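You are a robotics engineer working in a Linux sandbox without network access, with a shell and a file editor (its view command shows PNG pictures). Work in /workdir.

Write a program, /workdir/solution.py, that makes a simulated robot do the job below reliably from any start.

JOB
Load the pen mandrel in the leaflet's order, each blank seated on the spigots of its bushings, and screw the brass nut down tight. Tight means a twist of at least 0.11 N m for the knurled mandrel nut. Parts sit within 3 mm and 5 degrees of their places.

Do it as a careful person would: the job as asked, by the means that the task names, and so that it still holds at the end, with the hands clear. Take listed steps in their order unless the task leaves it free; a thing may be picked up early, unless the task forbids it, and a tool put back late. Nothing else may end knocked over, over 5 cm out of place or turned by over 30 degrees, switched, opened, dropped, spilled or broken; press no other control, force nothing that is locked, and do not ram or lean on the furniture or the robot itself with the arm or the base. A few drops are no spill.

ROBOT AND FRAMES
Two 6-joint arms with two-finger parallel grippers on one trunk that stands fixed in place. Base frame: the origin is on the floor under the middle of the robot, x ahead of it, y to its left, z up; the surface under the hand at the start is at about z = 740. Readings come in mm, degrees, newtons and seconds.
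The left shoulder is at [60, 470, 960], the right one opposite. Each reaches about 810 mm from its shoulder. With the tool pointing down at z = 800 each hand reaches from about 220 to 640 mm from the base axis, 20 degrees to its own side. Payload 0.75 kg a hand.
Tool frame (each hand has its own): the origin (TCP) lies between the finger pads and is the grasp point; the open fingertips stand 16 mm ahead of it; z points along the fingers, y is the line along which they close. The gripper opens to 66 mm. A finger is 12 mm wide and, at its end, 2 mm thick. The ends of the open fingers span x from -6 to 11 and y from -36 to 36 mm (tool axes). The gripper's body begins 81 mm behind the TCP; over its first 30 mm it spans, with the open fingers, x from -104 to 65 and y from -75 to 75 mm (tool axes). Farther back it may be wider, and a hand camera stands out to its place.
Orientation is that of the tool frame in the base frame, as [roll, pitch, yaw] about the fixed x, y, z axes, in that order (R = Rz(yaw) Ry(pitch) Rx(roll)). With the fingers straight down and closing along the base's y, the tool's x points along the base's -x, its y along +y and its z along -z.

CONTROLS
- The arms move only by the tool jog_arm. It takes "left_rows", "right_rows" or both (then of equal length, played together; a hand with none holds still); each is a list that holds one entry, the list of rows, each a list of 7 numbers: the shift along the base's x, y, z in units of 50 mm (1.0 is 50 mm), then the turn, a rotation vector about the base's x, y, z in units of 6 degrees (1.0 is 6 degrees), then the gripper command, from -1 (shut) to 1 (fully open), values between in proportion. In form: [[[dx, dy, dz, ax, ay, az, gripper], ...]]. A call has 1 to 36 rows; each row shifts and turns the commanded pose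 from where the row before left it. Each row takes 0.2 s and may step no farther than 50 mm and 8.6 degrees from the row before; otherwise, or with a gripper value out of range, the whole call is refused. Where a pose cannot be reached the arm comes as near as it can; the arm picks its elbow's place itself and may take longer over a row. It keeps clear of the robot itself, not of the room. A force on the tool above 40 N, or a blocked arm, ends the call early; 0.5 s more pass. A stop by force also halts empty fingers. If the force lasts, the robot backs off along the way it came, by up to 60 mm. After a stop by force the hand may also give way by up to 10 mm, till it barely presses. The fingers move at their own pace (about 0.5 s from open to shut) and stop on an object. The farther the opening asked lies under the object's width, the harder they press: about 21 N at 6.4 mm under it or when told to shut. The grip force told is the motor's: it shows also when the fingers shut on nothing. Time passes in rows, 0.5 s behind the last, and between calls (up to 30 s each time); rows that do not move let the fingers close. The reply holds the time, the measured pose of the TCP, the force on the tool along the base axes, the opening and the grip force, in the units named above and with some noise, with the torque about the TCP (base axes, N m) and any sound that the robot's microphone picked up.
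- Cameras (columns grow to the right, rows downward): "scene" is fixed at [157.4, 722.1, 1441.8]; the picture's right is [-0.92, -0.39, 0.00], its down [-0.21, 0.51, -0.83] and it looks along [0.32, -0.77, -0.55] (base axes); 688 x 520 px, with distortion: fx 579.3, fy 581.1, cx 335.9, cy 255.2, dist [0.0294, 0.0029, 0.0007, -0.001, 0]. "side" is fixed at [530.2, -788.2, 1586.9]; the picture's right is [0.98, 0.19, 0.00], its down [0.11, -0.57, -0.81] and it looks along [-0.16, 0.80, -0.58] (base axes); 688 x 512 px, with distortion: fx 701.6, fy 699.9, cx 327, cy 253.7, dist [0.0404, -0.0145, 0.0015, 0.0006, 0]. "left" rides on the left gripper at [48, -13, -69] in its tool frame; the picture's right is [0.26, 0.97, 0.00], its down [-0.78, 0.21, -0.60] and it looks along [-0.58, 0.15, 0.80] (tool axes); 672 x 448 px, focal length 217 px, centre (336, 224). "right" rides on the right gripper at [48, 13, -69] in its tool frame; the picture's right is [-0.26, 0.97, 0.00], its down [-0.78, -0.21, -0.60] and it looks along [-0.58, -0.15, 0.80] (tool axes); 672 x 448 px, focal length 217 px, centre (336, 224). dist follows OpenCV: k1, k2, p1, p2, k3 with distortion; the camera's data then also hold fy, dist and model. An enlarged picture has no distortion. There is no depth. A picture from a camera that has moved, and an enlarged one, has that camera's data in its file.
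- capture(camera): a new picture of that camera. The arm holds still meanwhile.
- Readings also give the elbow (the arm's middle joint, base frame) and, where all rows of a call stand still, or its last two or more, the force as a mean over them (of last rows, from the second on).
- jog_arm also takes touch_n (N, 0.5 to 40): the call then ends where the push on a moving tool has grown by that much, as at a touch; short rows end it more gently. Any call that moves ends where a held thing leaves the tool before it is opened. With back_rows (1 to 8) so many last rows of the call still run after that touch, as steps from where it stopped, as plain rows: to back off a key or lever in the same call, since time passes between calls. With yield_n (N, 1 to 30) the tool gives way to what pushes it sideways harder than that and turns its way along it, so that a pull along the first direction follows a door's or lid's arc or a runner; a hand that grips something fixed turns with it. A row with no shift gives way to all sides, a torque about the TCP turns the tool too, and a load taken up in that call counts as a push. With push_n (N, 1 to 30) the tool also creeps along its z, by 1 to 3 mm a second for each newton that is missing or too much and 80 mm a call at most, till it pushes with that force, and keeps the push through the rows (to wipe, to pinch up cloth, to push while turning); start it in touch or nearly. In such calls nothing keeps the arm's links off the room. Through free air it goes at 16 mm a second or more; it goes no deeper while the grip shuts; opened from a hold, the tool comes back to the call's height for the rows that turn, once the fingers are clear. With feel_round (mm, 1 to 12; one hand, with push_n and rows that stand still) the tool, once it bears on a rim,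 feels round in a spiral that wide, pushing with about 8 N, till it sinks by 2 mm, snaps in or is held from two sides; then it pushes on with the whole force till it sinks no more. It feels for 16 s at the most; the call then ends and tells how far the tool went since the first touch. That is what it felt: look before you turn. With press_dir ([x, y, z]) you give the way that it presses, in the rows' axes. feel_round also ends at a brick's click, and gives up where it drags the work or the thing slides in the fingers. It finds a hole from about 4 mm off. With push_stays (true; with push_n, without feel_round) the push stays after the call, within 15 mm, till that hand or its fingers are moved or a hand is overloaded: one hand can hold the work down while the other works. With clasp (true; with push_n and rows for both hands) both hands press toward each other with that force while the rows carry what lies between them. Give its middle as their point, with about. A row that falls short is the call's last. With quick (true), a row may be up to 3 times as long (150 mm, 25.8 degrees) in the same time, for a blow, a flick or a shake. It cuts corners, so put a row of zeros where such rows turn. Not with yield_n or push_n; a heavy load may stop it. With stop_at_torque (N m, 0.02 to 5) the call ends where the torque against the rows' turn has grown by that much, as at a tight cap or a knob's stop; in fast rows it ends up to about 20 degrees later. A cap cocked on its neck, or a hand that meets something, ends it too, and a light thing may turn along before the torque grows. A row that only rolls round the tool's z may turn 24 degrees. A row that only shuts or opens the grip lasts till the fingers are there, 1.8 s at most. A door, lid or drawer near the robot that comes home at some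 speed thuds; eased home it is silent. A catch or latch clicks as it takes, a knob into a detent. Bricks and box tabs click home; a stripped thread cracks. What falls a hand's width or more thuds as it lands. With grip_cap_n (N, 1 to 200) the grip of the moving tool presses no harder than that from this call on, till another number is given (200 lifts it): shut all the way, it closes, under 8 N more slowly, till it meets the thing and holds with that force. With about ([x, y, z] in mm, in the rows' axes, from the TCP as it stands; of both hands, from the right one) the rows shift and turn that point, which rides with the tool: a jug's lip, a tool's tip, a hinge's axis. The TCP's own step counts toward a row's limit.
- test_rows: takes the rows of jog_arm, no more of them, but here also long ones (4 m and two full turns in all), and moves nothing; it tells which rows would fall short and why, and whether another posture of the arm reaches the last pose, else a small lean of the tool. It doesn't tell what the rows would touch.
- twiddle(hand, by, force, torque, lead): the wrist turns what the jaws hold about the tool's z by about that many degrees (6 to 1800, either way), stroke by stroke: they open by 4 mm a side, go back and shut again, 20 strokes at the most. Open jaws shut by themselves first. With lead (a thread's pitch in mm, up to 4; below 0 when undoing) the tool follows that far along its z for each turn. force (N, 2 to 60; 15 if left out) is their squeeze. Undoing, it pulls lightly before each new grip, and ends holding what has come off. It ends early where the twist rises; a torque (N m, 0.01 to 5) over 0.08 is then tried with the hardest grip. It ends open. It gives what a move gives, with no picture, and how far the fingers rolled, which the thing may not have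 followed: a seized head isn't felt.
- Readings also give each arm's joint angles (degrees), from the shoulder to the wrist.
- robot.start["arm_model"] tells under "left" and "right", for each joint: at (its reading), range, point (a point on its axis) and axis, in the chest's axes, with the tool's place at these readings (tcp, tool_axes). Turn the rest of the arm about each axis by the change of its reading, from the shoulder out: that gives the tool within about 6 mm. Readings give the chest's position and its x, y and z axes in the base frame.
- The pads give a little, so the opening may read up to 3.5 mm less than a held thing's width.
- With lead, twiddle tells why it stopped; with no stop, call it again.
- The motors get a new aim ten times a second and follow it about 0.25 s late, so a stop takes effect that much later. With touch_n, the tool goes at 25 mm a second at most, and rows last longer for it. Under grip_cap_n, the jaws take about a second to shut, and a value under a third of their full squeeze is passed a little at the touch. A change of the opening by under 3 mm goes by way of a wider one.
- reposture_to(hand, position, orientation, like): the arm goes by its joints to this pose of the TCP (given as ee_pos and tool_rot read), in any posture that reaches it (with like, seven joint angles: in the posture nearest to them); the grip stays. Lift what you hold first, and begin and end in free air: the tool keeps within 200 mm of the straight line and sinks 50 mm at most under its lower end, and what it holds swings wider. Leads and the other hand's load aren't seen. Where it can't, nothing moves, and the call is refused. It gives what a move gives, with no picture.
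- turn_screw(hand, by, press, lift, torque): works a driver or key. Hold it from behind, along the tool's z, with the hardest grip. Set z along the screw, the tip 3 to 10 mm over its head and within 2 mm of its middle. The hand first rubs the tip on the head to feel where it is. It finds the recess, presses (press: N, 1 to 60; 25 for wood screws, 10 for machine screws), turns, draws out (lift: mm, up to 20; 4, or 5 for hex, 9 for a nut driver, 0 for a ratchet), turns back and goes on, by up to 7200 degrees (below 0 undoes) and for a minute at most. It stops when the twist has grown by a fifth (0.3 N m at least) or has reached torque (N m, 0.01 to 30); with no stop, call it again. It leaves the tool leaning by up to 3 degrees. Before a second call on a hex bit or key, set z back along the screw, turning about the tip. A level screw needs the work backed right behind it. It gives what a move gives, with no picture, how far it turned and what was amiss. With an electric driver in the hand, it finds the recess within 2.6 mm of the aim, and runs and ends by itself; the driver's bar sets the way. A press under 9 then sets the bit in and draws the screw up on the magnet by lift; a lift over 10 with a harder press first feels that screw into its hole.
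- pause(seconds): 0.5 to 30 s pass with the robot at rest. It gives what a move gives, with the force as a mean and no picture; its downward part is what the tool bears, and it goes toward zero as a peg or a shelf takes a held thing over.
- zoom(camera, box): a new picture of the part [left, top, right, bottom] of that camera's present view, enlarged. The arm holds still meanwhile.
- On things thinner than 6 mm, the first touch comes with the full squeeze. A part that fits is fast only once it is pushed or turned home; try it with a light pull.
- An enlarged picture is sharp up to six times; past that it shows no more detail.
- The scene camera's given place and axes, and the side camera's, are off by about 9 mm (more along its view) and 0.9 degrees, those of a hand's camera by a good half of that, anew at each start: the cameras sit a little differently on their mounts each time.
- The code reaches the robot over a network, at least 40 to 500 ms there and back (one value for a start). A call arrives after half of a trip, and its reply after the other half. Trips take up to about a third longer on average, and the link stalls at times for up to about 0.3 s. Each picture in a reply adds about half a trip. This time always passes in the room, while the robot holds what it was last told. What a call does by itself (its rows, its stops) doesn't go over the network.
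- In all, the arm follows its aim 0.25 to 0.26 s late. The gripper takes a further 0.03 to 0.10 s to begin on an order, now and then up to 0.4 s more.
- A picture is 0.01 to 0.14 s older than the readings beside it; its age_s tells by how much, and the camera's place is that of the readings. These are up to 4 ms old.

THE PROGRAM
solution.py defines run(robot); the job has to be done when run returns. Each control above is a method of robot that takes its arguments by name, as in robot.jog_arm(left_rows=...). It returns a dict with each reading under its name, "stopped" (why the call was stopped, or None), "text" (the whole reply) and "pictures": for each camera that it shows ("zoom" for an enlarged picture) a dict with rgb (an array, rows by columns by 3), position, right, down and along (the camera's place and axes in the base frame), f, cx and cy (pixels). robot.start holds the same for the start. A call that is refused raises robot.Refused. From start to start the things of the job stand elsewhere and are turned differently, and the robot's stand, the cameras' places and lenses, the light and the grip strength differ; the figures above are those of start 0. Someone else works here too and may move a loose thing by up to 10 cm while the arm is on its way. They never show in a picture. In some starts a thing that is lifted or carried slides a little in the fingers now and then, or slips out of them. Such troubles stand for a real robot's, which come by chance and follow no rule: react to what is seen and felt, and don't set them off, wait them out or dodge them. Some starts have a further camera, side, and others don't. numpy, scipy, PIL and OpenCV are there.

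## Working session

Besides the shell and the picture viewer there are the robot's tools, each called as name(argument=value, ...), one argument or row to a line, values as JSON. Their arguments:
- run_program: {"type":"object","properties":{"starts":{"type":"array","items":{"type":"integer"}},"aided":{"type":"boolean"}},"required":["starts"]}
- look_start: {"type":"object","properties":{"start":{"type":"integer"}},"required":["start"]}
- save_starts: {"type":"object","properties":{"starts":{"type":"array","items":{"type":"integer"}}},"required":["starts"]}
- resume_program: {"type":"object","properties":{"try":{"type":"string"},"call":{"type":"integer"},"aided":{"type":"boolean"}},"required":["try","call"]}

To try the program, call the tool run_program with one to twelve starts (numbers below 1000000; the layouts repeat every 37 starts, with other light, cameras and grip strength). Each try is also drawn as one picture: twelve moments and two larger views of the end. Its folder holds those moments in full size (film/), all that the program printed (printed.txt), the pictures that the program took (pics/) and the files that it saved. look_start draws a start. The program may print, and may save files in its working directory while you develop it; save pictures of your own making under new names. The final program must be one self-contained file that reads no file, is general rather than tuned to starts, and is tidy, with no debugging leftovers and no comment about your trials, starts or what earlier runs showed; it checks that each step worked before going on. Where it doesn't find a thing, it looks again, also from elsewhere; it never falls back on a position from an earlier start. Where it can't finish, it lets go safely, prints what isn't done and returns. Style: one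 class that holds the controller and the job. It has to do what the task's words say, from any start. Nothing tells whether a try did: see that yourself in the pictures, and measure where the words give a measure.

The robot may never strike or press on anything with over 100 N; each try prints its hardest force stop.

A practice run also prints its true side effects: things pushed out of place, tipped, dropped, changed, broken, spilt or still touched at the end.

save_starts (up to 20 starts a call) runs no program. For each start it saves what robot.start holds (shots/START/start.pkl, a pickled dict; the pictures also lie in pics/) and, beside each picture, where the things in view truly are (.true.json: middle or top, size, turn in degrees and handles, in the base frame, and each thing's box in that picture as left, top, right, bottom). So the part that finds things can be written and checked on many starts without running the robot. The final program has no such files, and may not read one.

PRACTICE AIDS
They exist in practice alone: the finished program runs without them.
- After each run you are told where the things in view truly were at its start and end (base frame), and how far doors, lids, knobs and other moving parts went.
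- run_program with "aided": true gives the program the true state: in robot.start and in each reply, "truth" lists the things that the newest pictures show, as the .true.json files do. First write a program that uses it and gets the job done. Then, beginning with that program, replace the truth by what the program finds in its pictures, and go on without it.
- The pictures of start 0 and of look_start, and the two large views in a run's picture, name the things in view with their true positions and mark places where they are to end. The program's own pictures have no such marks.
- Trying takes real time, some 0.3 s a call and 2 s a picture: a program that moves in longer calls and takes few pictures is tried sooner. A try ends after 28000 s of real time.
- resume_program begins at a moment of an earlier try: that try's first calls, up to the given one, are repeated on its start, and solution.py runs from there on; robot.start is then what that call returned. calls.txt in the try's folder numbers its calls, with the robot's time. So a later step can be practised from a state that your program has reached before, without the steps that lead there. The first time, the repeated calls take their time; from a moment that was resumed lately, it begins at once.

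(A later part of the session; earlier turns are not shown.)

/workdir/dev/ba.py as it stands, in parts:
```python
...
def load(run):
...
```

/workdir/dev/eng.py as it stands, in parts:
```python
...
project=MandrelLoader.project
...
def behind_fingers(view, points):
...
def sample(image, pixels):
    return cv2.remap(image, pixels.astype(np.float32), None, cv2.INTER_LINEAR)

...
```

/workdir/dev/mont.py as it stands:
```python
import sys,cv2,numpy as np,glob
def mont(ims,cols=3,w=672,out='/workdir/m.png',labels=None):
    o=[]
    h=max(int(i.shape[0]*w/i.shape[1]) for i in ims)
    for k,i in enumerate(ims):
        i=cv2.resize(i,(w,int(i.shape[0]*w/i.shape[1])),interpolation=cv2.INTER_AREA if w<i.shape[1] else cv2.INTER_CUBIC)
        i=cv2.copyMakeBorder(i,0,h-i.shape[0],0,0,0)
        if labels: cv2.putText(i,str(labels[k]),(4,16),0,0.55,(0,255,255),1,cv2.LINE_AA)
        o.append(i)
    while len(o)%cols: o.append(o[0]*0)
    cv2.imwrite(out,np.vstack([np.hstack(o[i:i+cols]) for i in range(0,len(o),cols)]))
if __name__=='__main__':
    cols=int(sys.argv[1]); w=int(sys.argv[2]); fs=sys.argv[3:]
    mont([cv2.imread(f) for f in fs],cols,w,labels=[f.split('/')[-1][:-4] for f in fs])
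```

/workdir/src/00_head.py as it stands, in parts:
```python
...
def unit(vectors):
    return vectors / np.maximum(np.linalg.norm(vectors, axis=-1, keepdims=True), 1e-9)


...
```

run_program(
  starts=[0,2,4,9,17,18,19,20,31,34,11,36],
  aided=true,
)

```text
start 0: the program ran to its end; ended at 93 s after 53 calls; force stops 0; side effects: none; picture: runs/017_start0/film.png
truly, at the start (base frame, mm): black spacer middle [330.0, 218.0, 747.0], turned -20.0 degrees; end bushing middle [579.0, 299.0, 749.0], turned 101.0 degrees; purple pen blank middle [326.0, 130.0, 766.0], turned 82.0 degrees; middle bushing middle [421.0, 184.0, 747.0], turned 139.0 degrees; yellow pen blank middle [490.0, 199.0, 762.0], turned 35.0 degrees; end bushing middle [488.0, -27.0, 767.0], turned -63.0 degrees; black spacer middle [301.0, 75.0, 747.0], turned 88.0 degrees; nylon washer middle [403.0, -71.0, 768.0], turned -63.0 degrees; knurled mandrel nut middle [266.0, -114.0, 748.0], turned -91.0 degrees; mug tree post middle [413.0, -580.0, 862.0], turned -90.0 degrees; left peg board middle [433.0, 270.0, 760.0], turned -90.0 degrees; star knob middle [433.0, 485.0, 753.0], turned -90.0 degrees; mug tree foot middle [398.0, -400.0, 751.0], turned -90.0 degrees; maple peg middle [323.0, -257.0, 784.0], turned -90.0 degrees; post board middle [378.0, -580.0, 749.0], turned -90.0 degrees; maple peg middle [378.0, -257.0, 784.0], turned -90.0 degrees
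truly, at the end (base frame, mm): black spacer middle [330.0, 218.0, 747.0], turned -20.0 degrees; end bushing middle [579.0, 299.0, 749.0], turned 101.0 degrees; purple pen blank middle [326.0, 130.0, 766.0], turned 82.0 degrees; middle bushing middle [421.0, 184.0, 747.0], turned 139.0 degrees; yellow pen blank middle [490.0, 199.0, 762.0], turned 35.0 degrees; end bushing middle [488.0, -27.0, 767.0], turned -63.0 degrees; black spacer middle [301.0, 75.0, 747.0], turned 88.0 degrees; nylon washer middle [403.0, -71.0, 768.0], turned -63.0 degrees; knurled mandrel nut middle [266.0, -114.0, 748.0], turned -91.0 degrees; mug tree post middle [413.0, -580.0, 862.0], turned -90.0 degrees; maple peg middle [323.0, -257.0, 784.0], turned -90.0 degrees; amber pressure plate middle [313.0, 540.0, 745.0], turned -90.0 degrees; maple peg middle [378.0, -257.0, 784.0], turned -90.0 degrees; mug tree foot middle [398.0, -400.0, 751.0], turned -90.0 degrees; star knob middle [433.0, 485.0, 753.0], turned -90.0 degrees; maple peg middle [323.0, -203.0, 784.0], turned -90.0 degrees
cal 0.039 7.0s

start 2: the program crashed; ended at 77 s after 40 calls; force stops 0; side effects: none; picture: runs/017_start2/film.png
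truly, at the start (base frame, mm): black spacer middle [420.0, 258.0, 747.0], turned -86.0 degrees; end bushing middle [465.0, 121.0, 749.0], turned 81.0 degrees; purple pen blank middle [360.0, 71.0, 766.0], turned 139.0 degrees; middle bushing middle [355.0, -24.0, 752.0], turned 144.0 degrees; yellow pen blank middle [351.0, -234.0, 750.0], turned -12.0 degrees; end bushing middle [375.0, -144.0, 767.0], turned -77.0 degrees; black spacer middle [534.0, -36.0, 747.0], turned -39.0 degrees; nylon washer middle [281.0, -166.0, 768.0], turned -77.0 degrees; knurled mandrel nut middle [518.0, -53.0, 748.0], turned -68.0 degrees; right peg board middle [352.0, -149.0, 760.0], turned -77.0 degrees; maple peg middle [323.0, -303.0, 784.0], turned -90.0 degrees; maple peg middle [378.0, -303.0, 784.0], turned -90.0 degrees; maple peg middle [323.0, -357.0, 784.0], turned -90.0 degrees; maple peg middle [433.0, -303.0, 784.0], turned -90.0 degrees; left peg board middle [457.0, 192.0, 760.0], turned -101.0 degrees; maple peg middle [378.0, -357.0, 784.0], turned -90.0 degrees
truly, at the end (base frame, mm): black spacer middle [420.0, 258.0, 747.0], turned -86.0 degrees; end bushing middle [465.0, 121.0, 749.0], turned 81.0 degrees; purple pen blank middle [360.0, 71.0, 766.0], turned 139.0 degrees; middle bushing middle [355.0, -24.0, 752.0], turned 144.0 degrees; yellow pen blank middle [351.0, -234.0, 750.0], turned -12.0 degrees; end bushing middle [375.0, -144.0, 767.0], turned -77.0 degrees; black spacer middle [534.0, -36.0, 747.0], turned -39.0 degrees; nylon washer middle [281.0, -166.0, 768.0], turned -77.0 degrees; knurled mandrel nut middle [518.0, -53.0, 748.0], turned -68.0 degrees; maple peg middle [323.0, -357.0, 784.0], turned -90.0 degrees; maple peg middle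 [378.0, -357.0, 784.0], turned -90.0 degrees; maple peg middle [323.0, -303.0, 784.0], turned -90.0 degrees; amber pressure plate middle [313.0, 440.0, 745.0], turned -90.0 degrees; maple peg middle [378.0, -303.0, 784.0], turned -90.0 degrees; maple peg middle [433.0, -357.0, 784.0], turned -90.0 degrees; mug tree post middle [413.0, -680.0, 862.0], turned -90.0 degrees
cal 0.042 7.3s
Traceback (most recent call last):
  File "solution.py", line 31, in run
    sc,p=best; at(h,*p)
               ~~^^^^^^
  File "solution.py", line 11, in at
    m.play(h,[m.inverse(h,np.array([x,y*SIDE[h],z],float),attitude(hd*SIDE[h],ln),REST)],rest=2); m.take_up_slack(h)
    ~~~~~~^^^^^^^^^^^^^^^^^^^^^^^^^^^^^^^^^^^^^^^^^^^^^^^^^^^^^^^^^^^^^^^^^^^^^^^^^^^^^^^^^^^^^^
  File "/workdir/sol.py", line 151, in play
    reply = self.call("jog_arm", **{hand + "_rows": [batch]}, **options)
  File "/workdir/dev/lab.py", line 13, in call
    r=super().call(name,**kw); s.n+=1
  File "/workdir/sol.py", line 130, in call
    reply = getattr(self.robot, name)(**arguments)
Refused: row 8 steps farther than a row can; nothing moved

start 4: the program crashed; ended at 68 s after 41 calls; force stops 0; side effects: none; picture: runs/017_start4/film.png
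truly, at the start (base frame, mm): black spacer middle [286.0, -42.0, 747.0], turned 164.0 degrees; end bushing middle [496.0, -82.0, 747.0], turned 86.0 degrees; purple pen blank middle [575.0, -154.0, 766.0], turned 73.0 degrees; middle bushing middle [408.0, -77.0, 753.0], turned -99.0 degrees; yellow pen blank middle [386.0, -233.0, 762.0], turned 65.0 degrees; end bushing middle [458.0, -156.0, 767.0], turned -85.0 degrees; black spacer middle [344.0, -273.0, 763.0], turned -175.0 degrees; nylon washer middle [363.0, -165.0, 768.0], turned -85.0 degrees; knurled mandrel nut middle [341.0, -265.0, 748.0], turned 80.0 degrees; maple peg middle [433.0, -407.0, 784.0], turned -90.0 degrees; maple peg middle [378.0, -407.0, 784.0], turned -90.0 degrees; maple peg middle [433.0, -353.0, 784.0], turned -90.0 degrees; maple peg middle [378.0, -353.0, 784.0], turned -90.0 degrees; maple peg middle [323.0, -407.0, 784.0], turned -90.0 degrees; maple peg middle [323.0, -353.0, 784.0], turned -90.0 degrees; dowel board middle [378.0, -380.0, 749.0], turned -90.0 degrees
truly, at the end (base frame, mm): black spacer middle [286.0, -42.0, 747.0], turned 164.0 degrees; end bushing middle [496.0, -82.0, 747.0], turned 86.0 degrees; purple pen blank middle [575.0, -154.0, 766.0], turned 73.0 degrees; middle bushing middle [408.0, -77.0, 753.0], turned -99.0 degrees; yellow pen blank middle [386.0, -233.0, 762.0], turned 65.0 degrees; end bushing middle [458.0, -156.0, 767.0], turned -85.0 degrees; black spacer middle [344.0, -273.0, 763.0], turned -175.0 degrees; nylon washer middle [363.0, -165.0, 768.0], turned -85.0 degrees; knurled mandrel nut middle [341.0, -265.0, 748.0], turned 80.0 degrees; maple peg middle [323.0, -407.0, 784.0], turned -90.0 degrees; maple peg middle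 [323.0, -353.0, 784.0], turned -90.0 degrees; maple peg middle [378.0, -407.0, 784.0], turned -90.0 degrees; maple peg middle [378.0, -353.0, 784.0], turned -90.0 degrees; maple peg middle [433.0, -407.0, 784.0], turned -90.0 degrees; amber pressure plate middle [313.0, 390.0, 745.0], turned -90.0 degrees; maple peg middle [433.0, -353.0, 784.0], turned -90.0 degrees
cal 0.046 3.9s
Traceback (most recent call last):
  File "solution.py", line 31, in run
    sc,p=best; at(h,*p)
               ~~^^^^^^
  File "solution.py", line 11, in at
    m.play(h,[m.inverse(h,np.array([x,y*SIDE[h],z],float),attitude(hd*SIDE[h],ln),REST)],rest=2); m.take_up_slack(h)
    ~~~~~~^^^^^^^^^^^^^^^^^^^^^^^^^^^^^^^^^^^^^^^^^^^^^^^^^^^^^^^^^^^^^^^^^^^^^^^^^^^^^^^^^^^^^^
  File "/workdir/sol.py", line 151, in play
    reply = self.call("jog_arm", **{hand + "_rows": [batch]}, **options)
  File "/workdir/dev/lab.py", line 13, in call
    r=super().call(name,**kw); s.n+=1
  File "/workdir/sol.py", line 130, in call
    reply = getattr(self.robot, name)(**arguments)
Refused: row 8 steps farther than a row can; nothing moved

start 9: the program ran to its end; ended at 91 s after 52 calls; force stops 0; side effects: none; picture: runs/017_start9/film.png
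truly, at the start (base frame, mm): black spacer middle [514.0, -9.0, 747.0], turned -117.0 degrees; end bushing middle [347.0, 124.0, 749.0], turned -147.0 degrees; purple pen blank middle [444.0, 128.0, 766.0], turned 111.0 degrees; middle bushing middle [242.0, 161.0, 752.0], turned -97.0 degrees; yellow pen blank middle [304.0, 23.0, 778.0], turned -105.0 degrees; end bushing middle [375.0, -74.0, 767.0], turned -74.0 degrees; black spacer middle [305.0, 142.0, 747.0], turned 57.0 degrees; nylon washer middle [282.0, -101.0, 768.0], turned -74.0 degrees; knurled mandrel nut middle [306.0, 29.0, 748.0], turned 133.0 degrees; right peg board middle [352.0, -81.0, 760.0], turned -74.0 degrees; left peg board middle [383.0, 220.0, 760.0], turned -90.0 degrees; maple peg middle [273.0, -253.0, 784.0], turned -90.0 degrees; maple peg middle [328.0, -253.0, 784.0], turned -90.0 degrees; maple peg middle [383.0, -253.0, 784.0], turned -90.0 degrees; maple peg middle [273.0, -307.0, 784.0], turned -90.0 degrees; maple peg middle [328.0, -307.0, 784.0], turned -90.0 degrees
truly, at the end (base frame, mm): black spacer middle [514.0, -9.0, 747.0], turned -117.0 degrees; end bushing middle [347.0, 124.0, 749.0], turned -147.0 degrees; purple pen blank middle [444.0, 128.0, 766.0], turned 111.0 degrees; middle bushing middle [242.0, 161.0, 752.0], turned -97.0 degrees; yellow pen blank middle [304.0, 23.0, 778.0], turned -105.0 degrees; end bushing middle [375.0, -74.0, 767.0], turned -74.0 degrees; black spacer middle [305.0, 142.0, 747.0], turned 57.0 degrees; nylon washer middle [282.0, -101.0, 768.0], turned -74.0 degrees; knurled mandrel nut middle [306.0, 29.0, 748.0], turned 133.0 degrees; mug tree post middle [363.0, -630.0, 862.0], turned -90.0 degrees; maple peg middle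 [273.0, -307.0, 784.0], turned -90.0 degrees; maple peg middle [328.0, -307.0, 784.0], turned -90.0 degrees; maple peg middle [383.0, -307.0, 784.0], turned -90.0 degrees; maple peg middle [273.0, -253.0, 784.0], turned -90.0 degrees; amber pressure plate middle [263.0, 490.0, 745.0], turned -90.0 degrees; mug tree foot middle [348.0, -450.0, 751.0], turned -90.0 degrees
cal 0.043 5.3s

start 17: the program ran to its end; ended at 99 s after 54 calls; force stops 0; side effects: none; picture: runs/017_start17/film.png
truly, at the start (base frame, mm): black spacer middle [579.0, 258.0, 747.0], turned -101.0 degrees; end bushing middle [597.0, 114.0, 749.0], turned 102.0 degrees; purple pen blank middle [620.0, 262.0, 766.0], turned 157.0 degrees; middle bushing middle [405.0, 52.0, 752.0], turned 13.0 degrees; yellow pen blank middle [535.0, -211.0, 762.0], turned -123.0 degrees; end bushing middle [586.0, -130.0, 767.0], turned -92.0 degrees; black spacer middle [442.0, -199.0, 747.0], turned 155.0 degrees; nylon washer middle [490.0, -128.0, 768.0], turned -92.0 degrees; knurled mandrel nut middle [354.0, -157.0, 748.0], turned 69.0 degrees; maple peg middle [423.0, -303.0, 784.0], turned -90.0 degrees; maple peg middle [478.0, -303.0, 784.0], turned -90.0 degrees; maple peg middle [423.0, -357.0, 784.0], turned -90.0 degrees; left peg board middle [533.0, 170.0, 760.0], turned -90.0 degrees; maple peg middle [478.0, -357.0, 784.0], turned -90.0 degrees; maple peg middle [533.0, -303.0, 784.0], turned -90.0 degrees
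truly, at the end (base frame, mm): black spacer middle [579.0, 258.0, 747.0], turned -101.0 degrees; end bushing middle [597.0, 114.0, 749.0], turned 102.0 degrees; purple pen blank middle [620.0, 262.0, 766.0], turned 157.0 degrees; middle bushing middle [405.0, 52.0, 752.0], turned 13.0 degrees; yellow pen blank middle [535.0, -211.0, 762.0], turned -123.0 degrees; end bushing middle [586.0, -130.0, 767.0], turned -92.0 degrees; black spacer middle [442.0, -199.0, 747.0], turned 155.0 degrees; nylon washer middle [490.0, -128.0, 768.0], turned -92.0 degrees; knurled mandrel nut middle [354.0, -157.0, 748.0], turned 69.0 degrees; maple peg middle [423.0, -357.0, 784.0], turned -90.0 degrees; maple peg middle [423.0, -303.0, 784.0], turned -90.0 degrees; maple peg middle [478.0, -357.0, 784.0], turned -90.0 degrees; amber pressure plate middle [413.0, 440.0, 745.0], turned -90.0 degrees; maple peg middle [478.0, -303.0, 784.0], turned -90.0 degrees; maple peg middle [533.0, -357.0, 784.0], turned -90.0 degrees; mug tree post middle [513.0, -680.0, 862.0], turned -90.0 degrees
cal 0.035 9.2s

start 18: the program crashed; ended at 83 s after 40 calls; force stops 0; side effects: none; picture: runs/017_start18/film.png
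truly, at the start (base frame, mm): black spacer middle [413.0, 75.0, 747.0], turned -46.0 degrees; end bushing middle [361.0, -192.0, 749.0], turned -99.0 degrees; purple pen blank middle [283.0, -62.0, 766.0], turned -71.0 degrees; middle bushing middle [470.0, 9.0, 770.0], turned 12.0 degrees; yellow pen blank middle [337.0, -100.0, 762.0], turned 71.0 degrees; end bushing middle [405.0, -284.0, 767.0], turned -76.0 degrees; black spacer middle [343.0, -43.0, 747.0], turned 27.0 degrees; nylon washer middle [312.0, -307.0, 768.0], turned -76.0 degrees; knurled mandrel nut middle [483.0, -130.0, 748.0], turned -121.0 degrees; left peg board middle [383.0, 20.0, 760.0], turned -90.0 degrees; star knob middle [383.0, 235.0, 753.0], turned -90.0 degrees; right peg board middle [381.0, -290.0, 760.0], turned -76.0 degrees; amber pressure plate middle [263.0, 290.0, 745.0], turned -90.0 degrees; maple peg middle [273.0, -453.0, 784.0], turned -90.0 degrees; star knob middle [463.0, 235.0, 753.0], turned -90.0 degrees; maple peg middle [328.0, -453.0, 784.0], turned -90.0 degrees
truly, at the end (base frame, mm): black spacer middle [413.0, 75.0, 747.0], turned -46.0 degrees; end bushing middle [361.0, -192.0, 749.0], turned -99.0 degrees; purple pen blank middle [283.0, -62.0, 766.0], turned -71.0 degrees; middle bushing middle [470.0, 9.0, 770.0], turned 12.0 degrees; yellow pen blank middle [337.0, -100.0, 762.0], turned 71.0 degrees; end bushing middle [405.0, -284.0, 767.0], turned -76.0 degrees; black spacer middle [343.0, -43.0, 747.0], turned 27.0 degrees; nylon washer middle [312.0, -307.0, 768.0], turned -76.0 degrees; knurled mandrel nut middle [483.0, -130.0, 748.0], turned -121.0 degrees; maple peg middle [273.0, -453.0, 784.0], turned -90.0 degrees; maple peg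 middle [328.0, -453.0, 784.0], turned -90.0 degrees; maple peg middle [273.0, -507.0, 784.0], turned -90.0 degrees; maple peg middle [328.0, -507.0, 784.0], turned -90.0 degrees; maple peg middle [383.0, -453.0, 784.0], turned -90.0 degrees; maple peg middle [383.0, -507.0, 784.0], turned -90.0 degrees; dowel board middle [328.0, -480.0, 749.0], turned -90.0 degrees
cal 0.051 7.0s
Traceback (most recent call last):
  File "solution.py", line 31, in run
    sc,p=best; at(h,*p)
               ~~^^^^^^
  File "solution.py", line 11, in at
    m.play(h,[m.inverse(h,np.array([x,y*SIDE[h],z],float),attitude(hd*SIDE[h],ln),REST)],rest=2); m.take_up_slack(h)
    ~~~~~~^^^^^^^^^^^^^^^^^^^^^^^^^^^^^^^^^^^^^^^^^^^^^^^^^^^^^^^^^^^^^^^^^^^^^^^^^^^^^^^^^^^^^^
  File "/workdir/sol.py", line 151, in play
    reply = self.call("jog_arm", **{hand + "_rows": [batch]}, **options)
  File "/workdir/dev/lab.py", line 13, in call
    r=super().call(name,**kw); s.n+=1
  File "/workdir/sol.py", line 130, in call
    reply = getattr(self.robot, name)(**arguments)
Refused: row 11 steps farther than a row can; nothing moved

start 19: the program ran to its end; ended at 101 s after 54 calls; force stops 0; side effects: none; picture: runs/017_start19/film.png
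truly, at the start (base frame, mm): black spacer middle [339.0, 139.0, 747.0], turned 136.0 degrees; end bushing middle [561.0, 282.0, 749.0], turned -13.0 degrees; purple pen blank middle [420.0, 140.0, 766.0], turned 99.0 degrees; middle bushing middle [479.0, 152.0, 747.0], turned -74.0 degrees; yellow pen blank middle [507.0, -263.0, 762.0], turned 14.0 degrees; end bushing middle [402.0, -42.0, 767.0], turned -82.0 degrees; black spacer middle [424.0, -82.0, 747.0], turned -133.0 degrees; nylon washer middle [307.0, -56.0, 768.0], turned -82.0 degrees; knurled mandrel nut middle [531.0, -85.0, 748.0], turned -87.0 degrees; maple peg middle [358.0, -267.0, 784.0], turned -90.0 degrees; right peg board middle [378.0, -45.0, 760.0], turned -82.0 degrees; maple peg middle [413.0, -266.0, 784.0], turned -90.0 degrees; maple peg middle [358.0, -321.0, 784.0], turned -90.0 degrees; maple peg middle [468.0, -266.0, 784.0], turned -90.0 degrees; maple peg middle [413.0, -320.0, 784.0], turned -90.0 degrees; left peg board middle [483.0, 220.0, 760.0], turned -90.0 degrees
truly, at the end (base frame, mm): black spacer middle [339.0, 139.0, 747.0], turned 136.0 degrees; end bushing middle [561.0, 282.0, 749.0], turned -13.0 degrees; purple pen blank middle [420.0, 140.0, 766.0], turned 99.0 degrees; middle bushing middle [479.0, 152.0, 747.0], turned -74.0 degrees; yellow pen blank middle [507.0, -263.0, 762.0], turned 14.0 degrees; end bushing middle [402.0, -42.0, 767.0], turned -82.0 degrees; black spacer middle [424.0, -82.0, 747.0], turned -133.0 degrees; nylon washer middle [307.0, -56.0, 768.0], turned -82.0 degrees; knurled mandrel nut middle [531.0, -85.0, 748.0], turned -87.0 degrees; maple peg middle [358.0, -321.0, 784.0], turned -90.0 degrees; maple peg middle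 [413.0, -320.0, 784.0], turned -90.0 degrees; mug tree post middle [463.0, -630.0, 862.0], turned -90.0 degrees; maple peg middle [358.0, -267.0, 784.0], turned -90.0 degrees; amber pressure plate middle [363.0, 490.0, 745.0], turned -90.0 degrees; maple peg middle [413.0, -266.0, 784.0], turned -90.0 degrees; maple peg middle [468.0, -320.0, 784.0], turned -90.0 degrees
cal 0.048 8.3s

start 20: the program crashed; ended at 37 s after 20 calls; force stops 0; side effects: none; picture: runs/017_start20/film.png
truly, at the start (base frame, mm): black spacer middle [508.0, 207.0, 747.0], turned -7.0 degrees; end bushing middle [306.0, 166.0, 749.0], turned 103.0 degrees; purple pen blank middle [319.0, 210.0, 766.0], turned -109.0 degrees; middle bushing middle [528.0, 341.0, 752.0], turned -11.0 degrees; yellow pen blank middle [530.0, -55.0, 762.0], turned 130.0 degrees; end bushing middle [450.0, 9.0, 767.0], turned -103.0 degrees; black spacer middle [508.0, 12.0, 765.0], turned -128.0 degrees; nylon washer middle [356.0, 30.0, 768.0], turned -103.0 degrees; knurled mandrel nut middle [433.0, -130.0, 748.0], turned 41.0 degrees; maple peg middle [323.0, -203.0, 784.0], turned -90.0 degrees; maple peg middle [378.0, -203.0, 784.0], turned -90.0 degrees; maple peg middle [323.0, -257.0, 784.0], turned -90.0 degrees; maple peg middle [433.0, -203.0, 784.0], turned -90.0 degrees; maple peg middle [378.0, -257.0, 784.0], turned -90.0 degrees; left peg board middle [433.0, 270.0, 760.0], turned -90.0 degrees; right peg board middle [426.0, 14.0, 760.0], turned -103.0 degrees
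truly, at the end (base frame, mm): black spacer middle [508.0, 207.0, 747.0], turned -7.0 degrees; end bushing middle [306.0, 166.0, 749.0], turned 103.0 degrees; purple pen blank middle [319.0, 210.0, 766.0], turned -109.0 degrees; middle bushing middle [528.0, 341.0, 752.0], turned -11.0 degrees; yellow pen blank middle [530.0, -55.0, 762.0], turned 130.0 degrees; end bushing middle [450.0, 9.0, 767.0], turned -103.0 degrees; black spacer middle [508.0, 12.0, 765.0], turned -128.0 degrees; nylon washer middle [356.0, 30.0, 768.0], turned -103.0 degrees; knurled mandrel nut middle [433.0, -130.0, 748.0], turned 41.0 degrees; left peg board middle [433.0, 270.0, 760.0], turned -90.0 degrees; right peg board middle [426.0, 14.0, 760.0], turned -103.0 degrees; mug tree post middle [413.0, -580.0, 862.0], turned -90.0 degrees; maple peg middle [323.0, -257.0, 784.0], turned -90.0 degrees; maple peg middle [378.0, -257.0, 784.0], turned -90.0 degrees; mug tree foot middle [398.0, -400.0, 751.0], turned -90.0 degrees; maple peg middle [323.0, -203.0, 784.0], turned -90.0 degrees
Traceback (most recent call last):
  File "solution.py", line 16, in run
    park(h)
    ~~~~^^^
  File "solution.py", line 12, in park
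    def park(h): at(h,260,440,1100,0,0)
                 ~~^^^^^^^^^^^^^^^^^^^^
  File "solution.py", line 11, in at
    m.play(h,[m.inverse(h,np.array([x,y*SIDE[h],z],float),attitude(hd*SIDE[h],ln),REST)],rest=2); m.take_up_slack(h)
    ~~~~~~^^^^^^^^^^^^^^^^^^^^^^^^^^^^^^^^^^^^^^^^^^^^^^^^^^^^^^^^^^^^^^^^^^^^^^^^^^^^^^^^^^^^^^
  File "/workdir/sol.py", line 151, in play
    reply = self.call("jog_arm", **{hand + "_rows": [batch]}, **options)
  File "/workdir/dev/lab.py", line 13, in call
    r=super().call(name,**kw); s.n+=1
  File "/workdir/sol.py", line 130, in call
    reply = getattr(self.robot, name)(**arguments)
Refused: row 1 steps farther than a row can; nothing moved

start 31: the program crashed; ended at 37 s after 20 calls; force stops 0; side effects: none; picture: runs/017_start31/film.png
truly, at the start (base frame, mm): black spacer middle [370.0, -34.0, 755.0], turned 48.0 degrees; end bushing middle [509.0, 150.0, 749.0], turned 125.0 degrees; purple pen blank middle [352.0, 192.0, 750.0], turned -30.0 degrees; middle bushing middle [473.0, 64.0, 752.0], turned 69.0 degrees; yellow pen blank middle [456.0, -319.0, 762.0], turned -8.0 degrees; end bushing middle [327.0, -131.0, 767.0], turned -84.0 degrees; black spacer middle [302.0, -248.0, 747.0], turned 92.0 degrees; nylon washer middle [232.0, -141.0, 768.0], turned -84.0 degrees; knurled mandrel nut middle [509.0, -83.0, 748.0], turned 94.0 degrees; left peg board middle [337.0, 109.0, 760.0], turned -117.0 degrees; maple peg middle [273.0, -353.0, 784.0], turned -90.0 degrees; maple peg middle [328.0, -353.0, 784.0], turned -90.0 degrees; right peg board middle [304.0, -133.0, 760.0], turned -84.0 degrees; maple peg middle [383.0, -353.0, 784.0], turned -90.0 degrees; maple peg middle [273.0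, -407.0, 784.0], turned -90.0 degrees; maple peg middle [328.0, -407.0, 784.0], turned -90.0 degrees
truly, at the end (base frame, mm): black spacer middle [370.0, -34.0, 755.0], turned 48.0 degrees; end bushing middle [509.0, 150.0, 749.0], turned 125.0 degrees; purple pen blank middle [352.0, 192.0, 750.0], turned -30.0 degrees; middle bushing middle [473.0, 64.0, 752.0], turned 69.0 degrees; yellow pen blank middle [456.0, -319.0, 762.0], turned -8.0 degrees; end bushing middle [327.0, -131.0, 767.0], turned -84.0 degrees; black spacer middle [302.0, -248.0, 747.0], turned 92.0 degrees; nylon washer middle [232.0, -141.0, 768.0], turned -84.0 degrees; knurled mandrel nut middle [509.0, -83.0, 748.0], turned 94.0 degrees; left peg board middle [337.0, 109.0, 760.0], turned -117.0 degrees; maple peg middle [273.0, -407.0, 784.0], turned -90.0 degrees; star knob middle [383.0, 335.0, 753.0], turned -90.0 degrees; maple peg middle [328.0, -407.0, 784.0], turned -90.0 degrees; maple peg middle [273.0, -353.0, 784.0], turned -90.0 degrees; maple peg middle [328.0, -353.0, 784.0], turned -90.0 degrees; maple peg middle [383.0, -407.0, 784.0], turned -90.0 degrees
Traceback (most recent call last):
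  File "solution.py", line 16, in run
    park(h)
    ~~~~^^^
  File "solution.py", line 12, in park
    def park(h): at(h,260,440,1100,0,0)
                 ~~^^^^^^^^^^^^^^^^^^^^
  File "solution.py", line 11, in at
    m.play(h,[m.inverse(h,np.array([x,y*SIDE[h],z],float),attitude(hd*SIDE[h],ln),REST)],rest=2); m.take_up_slack(h)
    ~~~~~~^^^^^^^^^^^^^^^^^^^^^^^^^^^^^^^^^^^^^^^^^^^^^^^^^^^^^^^^^^^^^^^^^^^^^^^^^^^^^^^^^^^^^^
  File "/workdir/sol.py", line 151, in play
    reply = self.call("jog_arm", **{hand + "_rows": [batch]}, **options)
  File "/workdir/dev/lab.py", line 13, in call
    r=super().call(name,**kw); s.n+=1
  File "/workdir/sol.py", line 130, in call
    reply = getattr(self.robot, name)(**arguments)
Refused: row 1 steps farther than a row can; nothing moved

start 34: the program crashed; ended at 0 s after 1 calls; force stops 0; side effects: none; picture: runs/017_start34/film.png
truly, at the start (base frame, mm): black spacer middle [285.0, -6.0, 747.0], turned -154.0 degrees; end bushing middle [466.0, 306.0, 747.0], turned 151.0 degrees; purple pen blank middle [327.0, 98.0, 750.0], turned 178.0 degrees; middle bushing middle [522.0, -53.0, 752.0], turned 48.0 degrees; yellow pen blank middle [376.0, -186.0, 750.0], turned -107.0 degrees; end bushing middle [452.0, -112.0, 767.0], turned -89.0 degrees; black spacer middle [525.0, 75.0, 747.0], turned -56.0 degrees; nylon washer middle [356.0, -114.0, 768.0], turned -89.0 degrees; knurled mandrel nut middle [285.0, 98.0, 748.0], turned -108.0 degrees; maple peg middle [273.0, -253.0, 784.0], turned -90.0 degrees; maple peg middle [328.0, -253.0, 784.0], turned -90.0 degrees; maple peg middle [383.0, -253.0, 784.0], turned -90.0 degrees; maple peg middle [273.0, -307.0, 784.0], turned -90.0 degrees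; maple peg middle [328.0, -307.0, 784.0], turned -90.0 degrees; maple peg middle [383.0, -307.0, 784.0], turned -90.0 degrees; left peg board middle [453.0, 223.0, 760.0], turned -124.0 degrees
truly, at the end (base frame, mm): black spacer middle [285.0, -6.0, 747.0], turned -154.0 degrees; end bushing middle [466.0, 306.0, 747.0], turned 151.0 degrees; purple pen blank middle [327.0, 98.0, 750.0], turned 178.0 degrees; middle bushing middle [522.0, -53.0, 752.0], turned 48.0 degrees; yellow pen blank middle [376.0, -186.0, 750.0], turned -107.0 degrees; end bushing middle [452.0, -112.0, 767.0], turned -89.0 degrees; black spacer middle [525.0, 75.0, 747.0], turned -56.0 degrees; nylon washer middle [356.0, -114.0, 768.0], turned -89.0 degrees; knurled mandrel nut middle [285.0, 98.0, 748.0], turned -108.0 degrees; maple peg middle [273.0, -253.0, 784.0], turned -90.0 degrees; maple peg middle [328.0, -253.0, 784.0], turned -90.0 degrees; maple peg middle [383.0, -253.0, 784.0], turned -90.0 degrees; maple peg middle [273.0, -307.0, 784.0], turned -90.0 degrees; maple peg middle [328.0, -307.0, 784.0], turned -90.0 degrees; maple peg middle [383.0, -307.0, 784.0], turned -90.0 degrees; left peg board middle [453.0, 223.0, 760.0], turned -124.0 degrees
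Traceback (most recent call last):
  File "solution.py", line 13, in run
    park('right')
    ~~~~^^^^^^^^^
  File "solution.py", line 12, in park
    def park(h): at(h,260,440,1100,0,0)
                 ~~^^^^^^^^^^^^^^^^^^^^
  File "solution.py", line 11, in at
    m.play(h,[m.inverse(h,np.array([x,y*SIDE[h],z],float),attitude(hd*SIDE[h],ln),REST)],rest=2); m.take_up_slack(h)
    ~~~~~~^^^^^^^^^^^^^^^^^^^^^^^^^^^^^^^^^^^^^^^^^^^^^^^^^^^^^^^^^^^^^^^^^^^^^^^^^^^^^^^^^^^^^^
  File "/workdir/sol.py", line 151, in play
    reply = self.call("jog_arm", **{hand + "_rows": [batch]}, **options)
  File "/workdir/dev/lab.py", line 13, in call
    r=super().call(name,**kw); s.n+=1
  File "/workdir/sol.py", line 130, in call
    reply = getattr(self.robot, name)(**arguments)
Refused: row 1 steps farther than a row can; nothing moved

start 11: the program crashed; ended at 75 s after 48 calls; force stops 0; side effects: none; picture: runs/017_start11/film.png
truly, at the start (base frame, mm): black spacer middle [308.0, 268.0, 765.0], turned 59.0 degrees; end bushing middle [478.0, 30.0, 749.0], turned -109.0 degrees; purple pen blank middle [438.0, 27.0, 766.0], turned 108.0 degrees; middle bushing middle [517.0, -36.0, 752.0], turned -92.0 degrees; yellow pen blank middle [308.0, 91.0, 762.0], turned -27.0 degrees; end bushing middle [341.0, -46.0, 767.0], turned -87.0 degrees; black spacer middle [316.0, 152.0, 747.0], turned -88.0 degrees; nylon washer middle [245.0, -51.0, 768.0], turned -87.0 degrees; knurled mandrel nut middle [415.0, 225.0, 748.0], turned -25.0 degrees; mug tree post middle [363.0, -580.0, 862.0], turned -90.0 degrees; star knob middle [383.0, 485.0, 753.0], turned -90.0 degrees; left peg board middle [392.0, 320.0, 760.0], turned -75.0 degrees; mug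 tree foot middle [348.0, -400.0, 751.0], turned -90.0 degrees; star knob middle [463.0, 485.0, 753.0], turned -90.0 degrees; post board middle [328.0, -580.0, 749.0], turned -90.0 degrees; maple peg middle [328.0, -257.0, 784.0], turned -90.0 degrees
truly, at the end (base frame, mm): black spacer middle [308.0, 268.0, 765.0], turned 59.0 degrees; end bushing middle [478.0, 30.0, 749.0], turned -109.0 degrees; purple pen blank middle [438.0, 27.0, 766.0], turned 108.0 degrees; middle bushing middle [517.0, -36.0, 752.0], turned -92.0 degrees; yellow pen blank middle [308.0, 91.0, 762.0], turned -27.0 degrees; end bushing middle [341.0, -46.0, 767.0], turned -87.0 degrees; black spacer middle [316.0, 152.0, 747.0], turned -88.0 degrees; nylon washer middle [245.0, -51.0, 768.0], turned -87.0 degrees; knurled mandrel nut middle [415.0, 225.0, 748.0], turned -25.0 degrees; right peg board middle [317.0, -48.0, 760.0], turned -87.0 degrees; mug tree post middle [363.0, -580.0, 862.0], turned -90.0 degrees; maple peg middle [273.0, -203.0, 784.0], turned -90.0 degrees; maple peg middle [273.0, -257.0, 784.0], turned -90.0 degrees; mug tree foot middle [348.0, -400.0, 751.0], turned -90.0 degrees; maple peg middle [328.0, -257.0, 784.0], turned -90.0 degrees; maple peg middle [328.0, -203.0, 784.0], turned -90.0 degrees
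cal 0.043 6.3s
Traceback (most recent call last):
  File "solution.py", line 35, in run
    park(h)
    ~~~~^^^
  File "solution.py", line 12, in park
    def park(h): at(h,260,440,1100,0,0)
                 ~~^^^^^^^^^^^^^^^^^^^^
  File "solution.py", line 11, in at
    m.play(h,[m.inverse(h,np.array([x,y*SIDE[h],z],float),attitude(hd*SIDE[h],ln),REST)],rest=2); m.take_up_slack(h)
    ~~~~~~^^^^^^^^^^^^^^^^^^^^^^^^^^^^^^^^^^^^^^^^^^^^^^^^^^^^^^^^^^^^^^^^^^^^^^^^^^^^^^^^^^^^^^
  File "/workdir/sol.py", line 151, in play
    reply = self.call("jog_arm", **{hand + "_rows": [batch]}, **options)
  File "/workdir/dev/lab.py", line 13, in call
    r=super().call(name,**kw); s.n+=1
  File "/workdir/sol.py", line 130, in call
    reply = getattr(self.robot, name)(**arguments)
Refused: row 1 steps farther than a row can; nothing moved

start 36: the program ran to its end; ended at 94 s after 55 calls; force stops 0; side effects: none; picture: runs/017_start36/film.png
truly, at the start (base frame, mm): black spacer middle [428.0, 301.0, 747.0], turned -30.0 degrees; end bushing middle [241.0, 119.0, 749.0], turned -116.0 degrees; purple pen blank middle [503.0, 68.0, 766.0], turned -122.0 degrees; middle bushing middle [428.0, 43.0, 760.0], turned -24.0 degrees; yellow pen blank middle [463.0, -212.0, 762.0], turned -158.0 degrees; end bushing middle [388.0, -85.0, 767.0], turned -91.0 degrees; black spacer middle [334.0, -144.0, 747.0], turned -125.0 degrees; nylon washer middle [293.0, -83.0, 768.0], turned -91.0 degrees; knurled mandrel nut middle [310.0, 70.0, 748.0], turned -132.0 degrees; maple peg middle [273.0, -253.0, 784.0], turned -90.0 degrees; right peg board middle [365.0, -84.0, 760.0], turned -91.0 degrees; maple peg middle [328.0, -253.0, 784.0], turned -90.0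 degrees; maple peg middle [383.0, -253.0, 784.0], turned -90.0 degrees; maple peg middle [273.0, -307.0, 784.0], turned -90.0 degrees; maple peg middle [328.0, -307.0, 784.0], turned -90.0 degrees; left peg board middle [383.0, 220.0, 760.0], turned -90.0 degrees
truly, at the end (base frame, mm): black spacer middle [428.0, 301.0, 747.0], turned -30.0 degrees; end bushing middle [241.0, 119.0, 749.0], turned -116.0 degrees; purple pen blank middle [503.0, 68.0, 766.0], turned -122.0 degrees; middle bushing middle [428.0, 43.0, 760.0], turned -24.0 degrees; yellow pen blank middle [463.0, -212.0, 762.0], turned -158.0 degrees; end bushing middle [388.0, -85.0, 767.0], turned -91.0 degrees; black spacer middle [334.0, -144.0, 747.0], turned -125.0 degrees; nylon washer middle [293.0, -83.0, 768.0], turned -91.0 degrees; knurled mandrel nut middle [310.0, 70.0, 748.0], turned -132.0 degrees; mug tree post middle [363.0, -630.0, 862.0], turned -90.0 degrees; maple peg middle [273.0, -307.0, 784.0], turned -90.0 degrees; maple peg middle [328.0, -307.0, 784.0], turned -90.0 degrees; amber pressure plate middle [263.0, 490.0, 745.0], turned -90.0 degrees; maple peg middle [383.0, -307.0, 784.0], turned -90.0 degrees; maple peg middle [273.0, -253.0, 784.0], turned -90.0 degrees; mug tree foot middle [348.0, -450.0, 751.0], turned -90.0 degrees
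cal 0.044 4.8s
```

```bash
cd /workdir
cat > dev/t8.py <<'EOF'
from eng import *
from mont import mont
import pickle,time
ims=[]
for s in (0,9,17,19,36):
    V=pickle.load(open(f'/workdir/runs/017_start{s}/views.pkl','rb')); E,T=pickle.load(open(f'/workdir/runs/017_start{s}/more.pkl','rb'))
    g=np.stack(np.meshgrid(np.arange(720,159,-1.),np.arange(450,-451,-1.),[748.],indexing='ij'),-1)[:,:,0]
    st=[]
    for v in V[:18]:
        px=project(v,g); ok=(px>2).all(-1)&(px<[669,445]).all(-1)&~behind_fingers(v,g[::4,::4].reshape(-1,3)).reshape(g[::4,::4].shape[:2]).repeat(4,0).repeat(4,1)[:g.shape[0],:g.shape[1]]&(unit(g-v.place)[...,2]<-.6)
        im=sample(v.rgb,px).astype(np.float32); med=np.median(im[ok&(im[...,2]>im[...,0]*1.1)],0)
        if len(st) in(0,4,9,13): print(s,v.hand,med,end=' ')
        st.append(np.where(ok[...,None],im/med*[90,110,130],np.nan))
    print(); print('  ',E['left'],'\n  ',E['right'])
    ims.append(np.nan_to_num(np.clip(np.nanmedian(np.array(st),0),0,255)).astype(np.uint8)[...,::-1])
V=pickle.load(open(f'/workdir/runs/017_start0/views.pkl','rb'))
mont(ims+[V[2].rgb[...,::-1]],2,900)
EOF
cd dev; python3 t8.py 2>&1 | grep -v -i warn
```

```text
0 left [100. 122. 135.] 0 left [ 96. 117. 132.] 0 right [ 88. 104. 116.] 0 right [100. 118. 131.] 
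   [-0.55  0.24  0.21  1.65  1.07 -0.91 10.19 -6.43 -6.35 -0.03  0.01 -0.05] 
   [-0.11  0.23  0.23  0.4   0.99 -4.36 -3.44 -1.07  1.72  0.41  0.25 -0.39]
9 left [147. 162. 173.] 9 left [139. 152. 163.] 9 right [134. 153. 172.] 9 right [152. 175. 197.] 
   [ 0.91 -0.07  0.03 -1.75  1.27  0.89  5.53 -6.53 -0.39  0.43  0.24  0.13] 
   [ 1.15  0.13 -0.16 -2.59 -0.9  -0.16  0.65 -2.24 -0.47  0.02 -0.13  0.01]
17 left [145. 158. 175.] 17 left [140. 152. 168.] 17 right [135. 156. 181.] 17 right [141. 163. 188.] 
   [ 0.15 -0.05 -0.28 -1.08 -1.88 -0.22  4.96  1.14  2.68 -0.16  0.38 -0.04] 
   [ 0.12 -0.16  0.05 -1.19 -0.92 -0.06 -2.34  0.13  1.09  0.17  0.06 -0.01]
19 left [114. 138. 158.] 19 left [ 94. 113. 131.] 19 right [ 99. 118. 141.] 19 right [101. 122. 145.] 
   [ 0.33 -0.16 -0.27 -1.75 -0.19 -1.82 -4.83 -1.34  3.1   0.37 -0.3  -0.15] 
   [-0.19 -0.02 -0.09  0.26  0.21  1.33 -4.63 -0.29  2.56 -0.55 -0.27  0.12]
36 left [135. 144. 157.] 36 left [123. 132. 144.] 36 right [109. 125. 145.] 36 right [105. 122. 140.] 
   [ 1.73  0.24 -0.06 -3.92  1.46 -2.14  4.02 -1.13  4.7  -0.28  0.   -0.2 ] 
   [ 0.79  0.44 -0.36 -0.67 -1.07 -5.64 -2.7  -2.75  3.27 -0.1  -0.32 -0.49]
```

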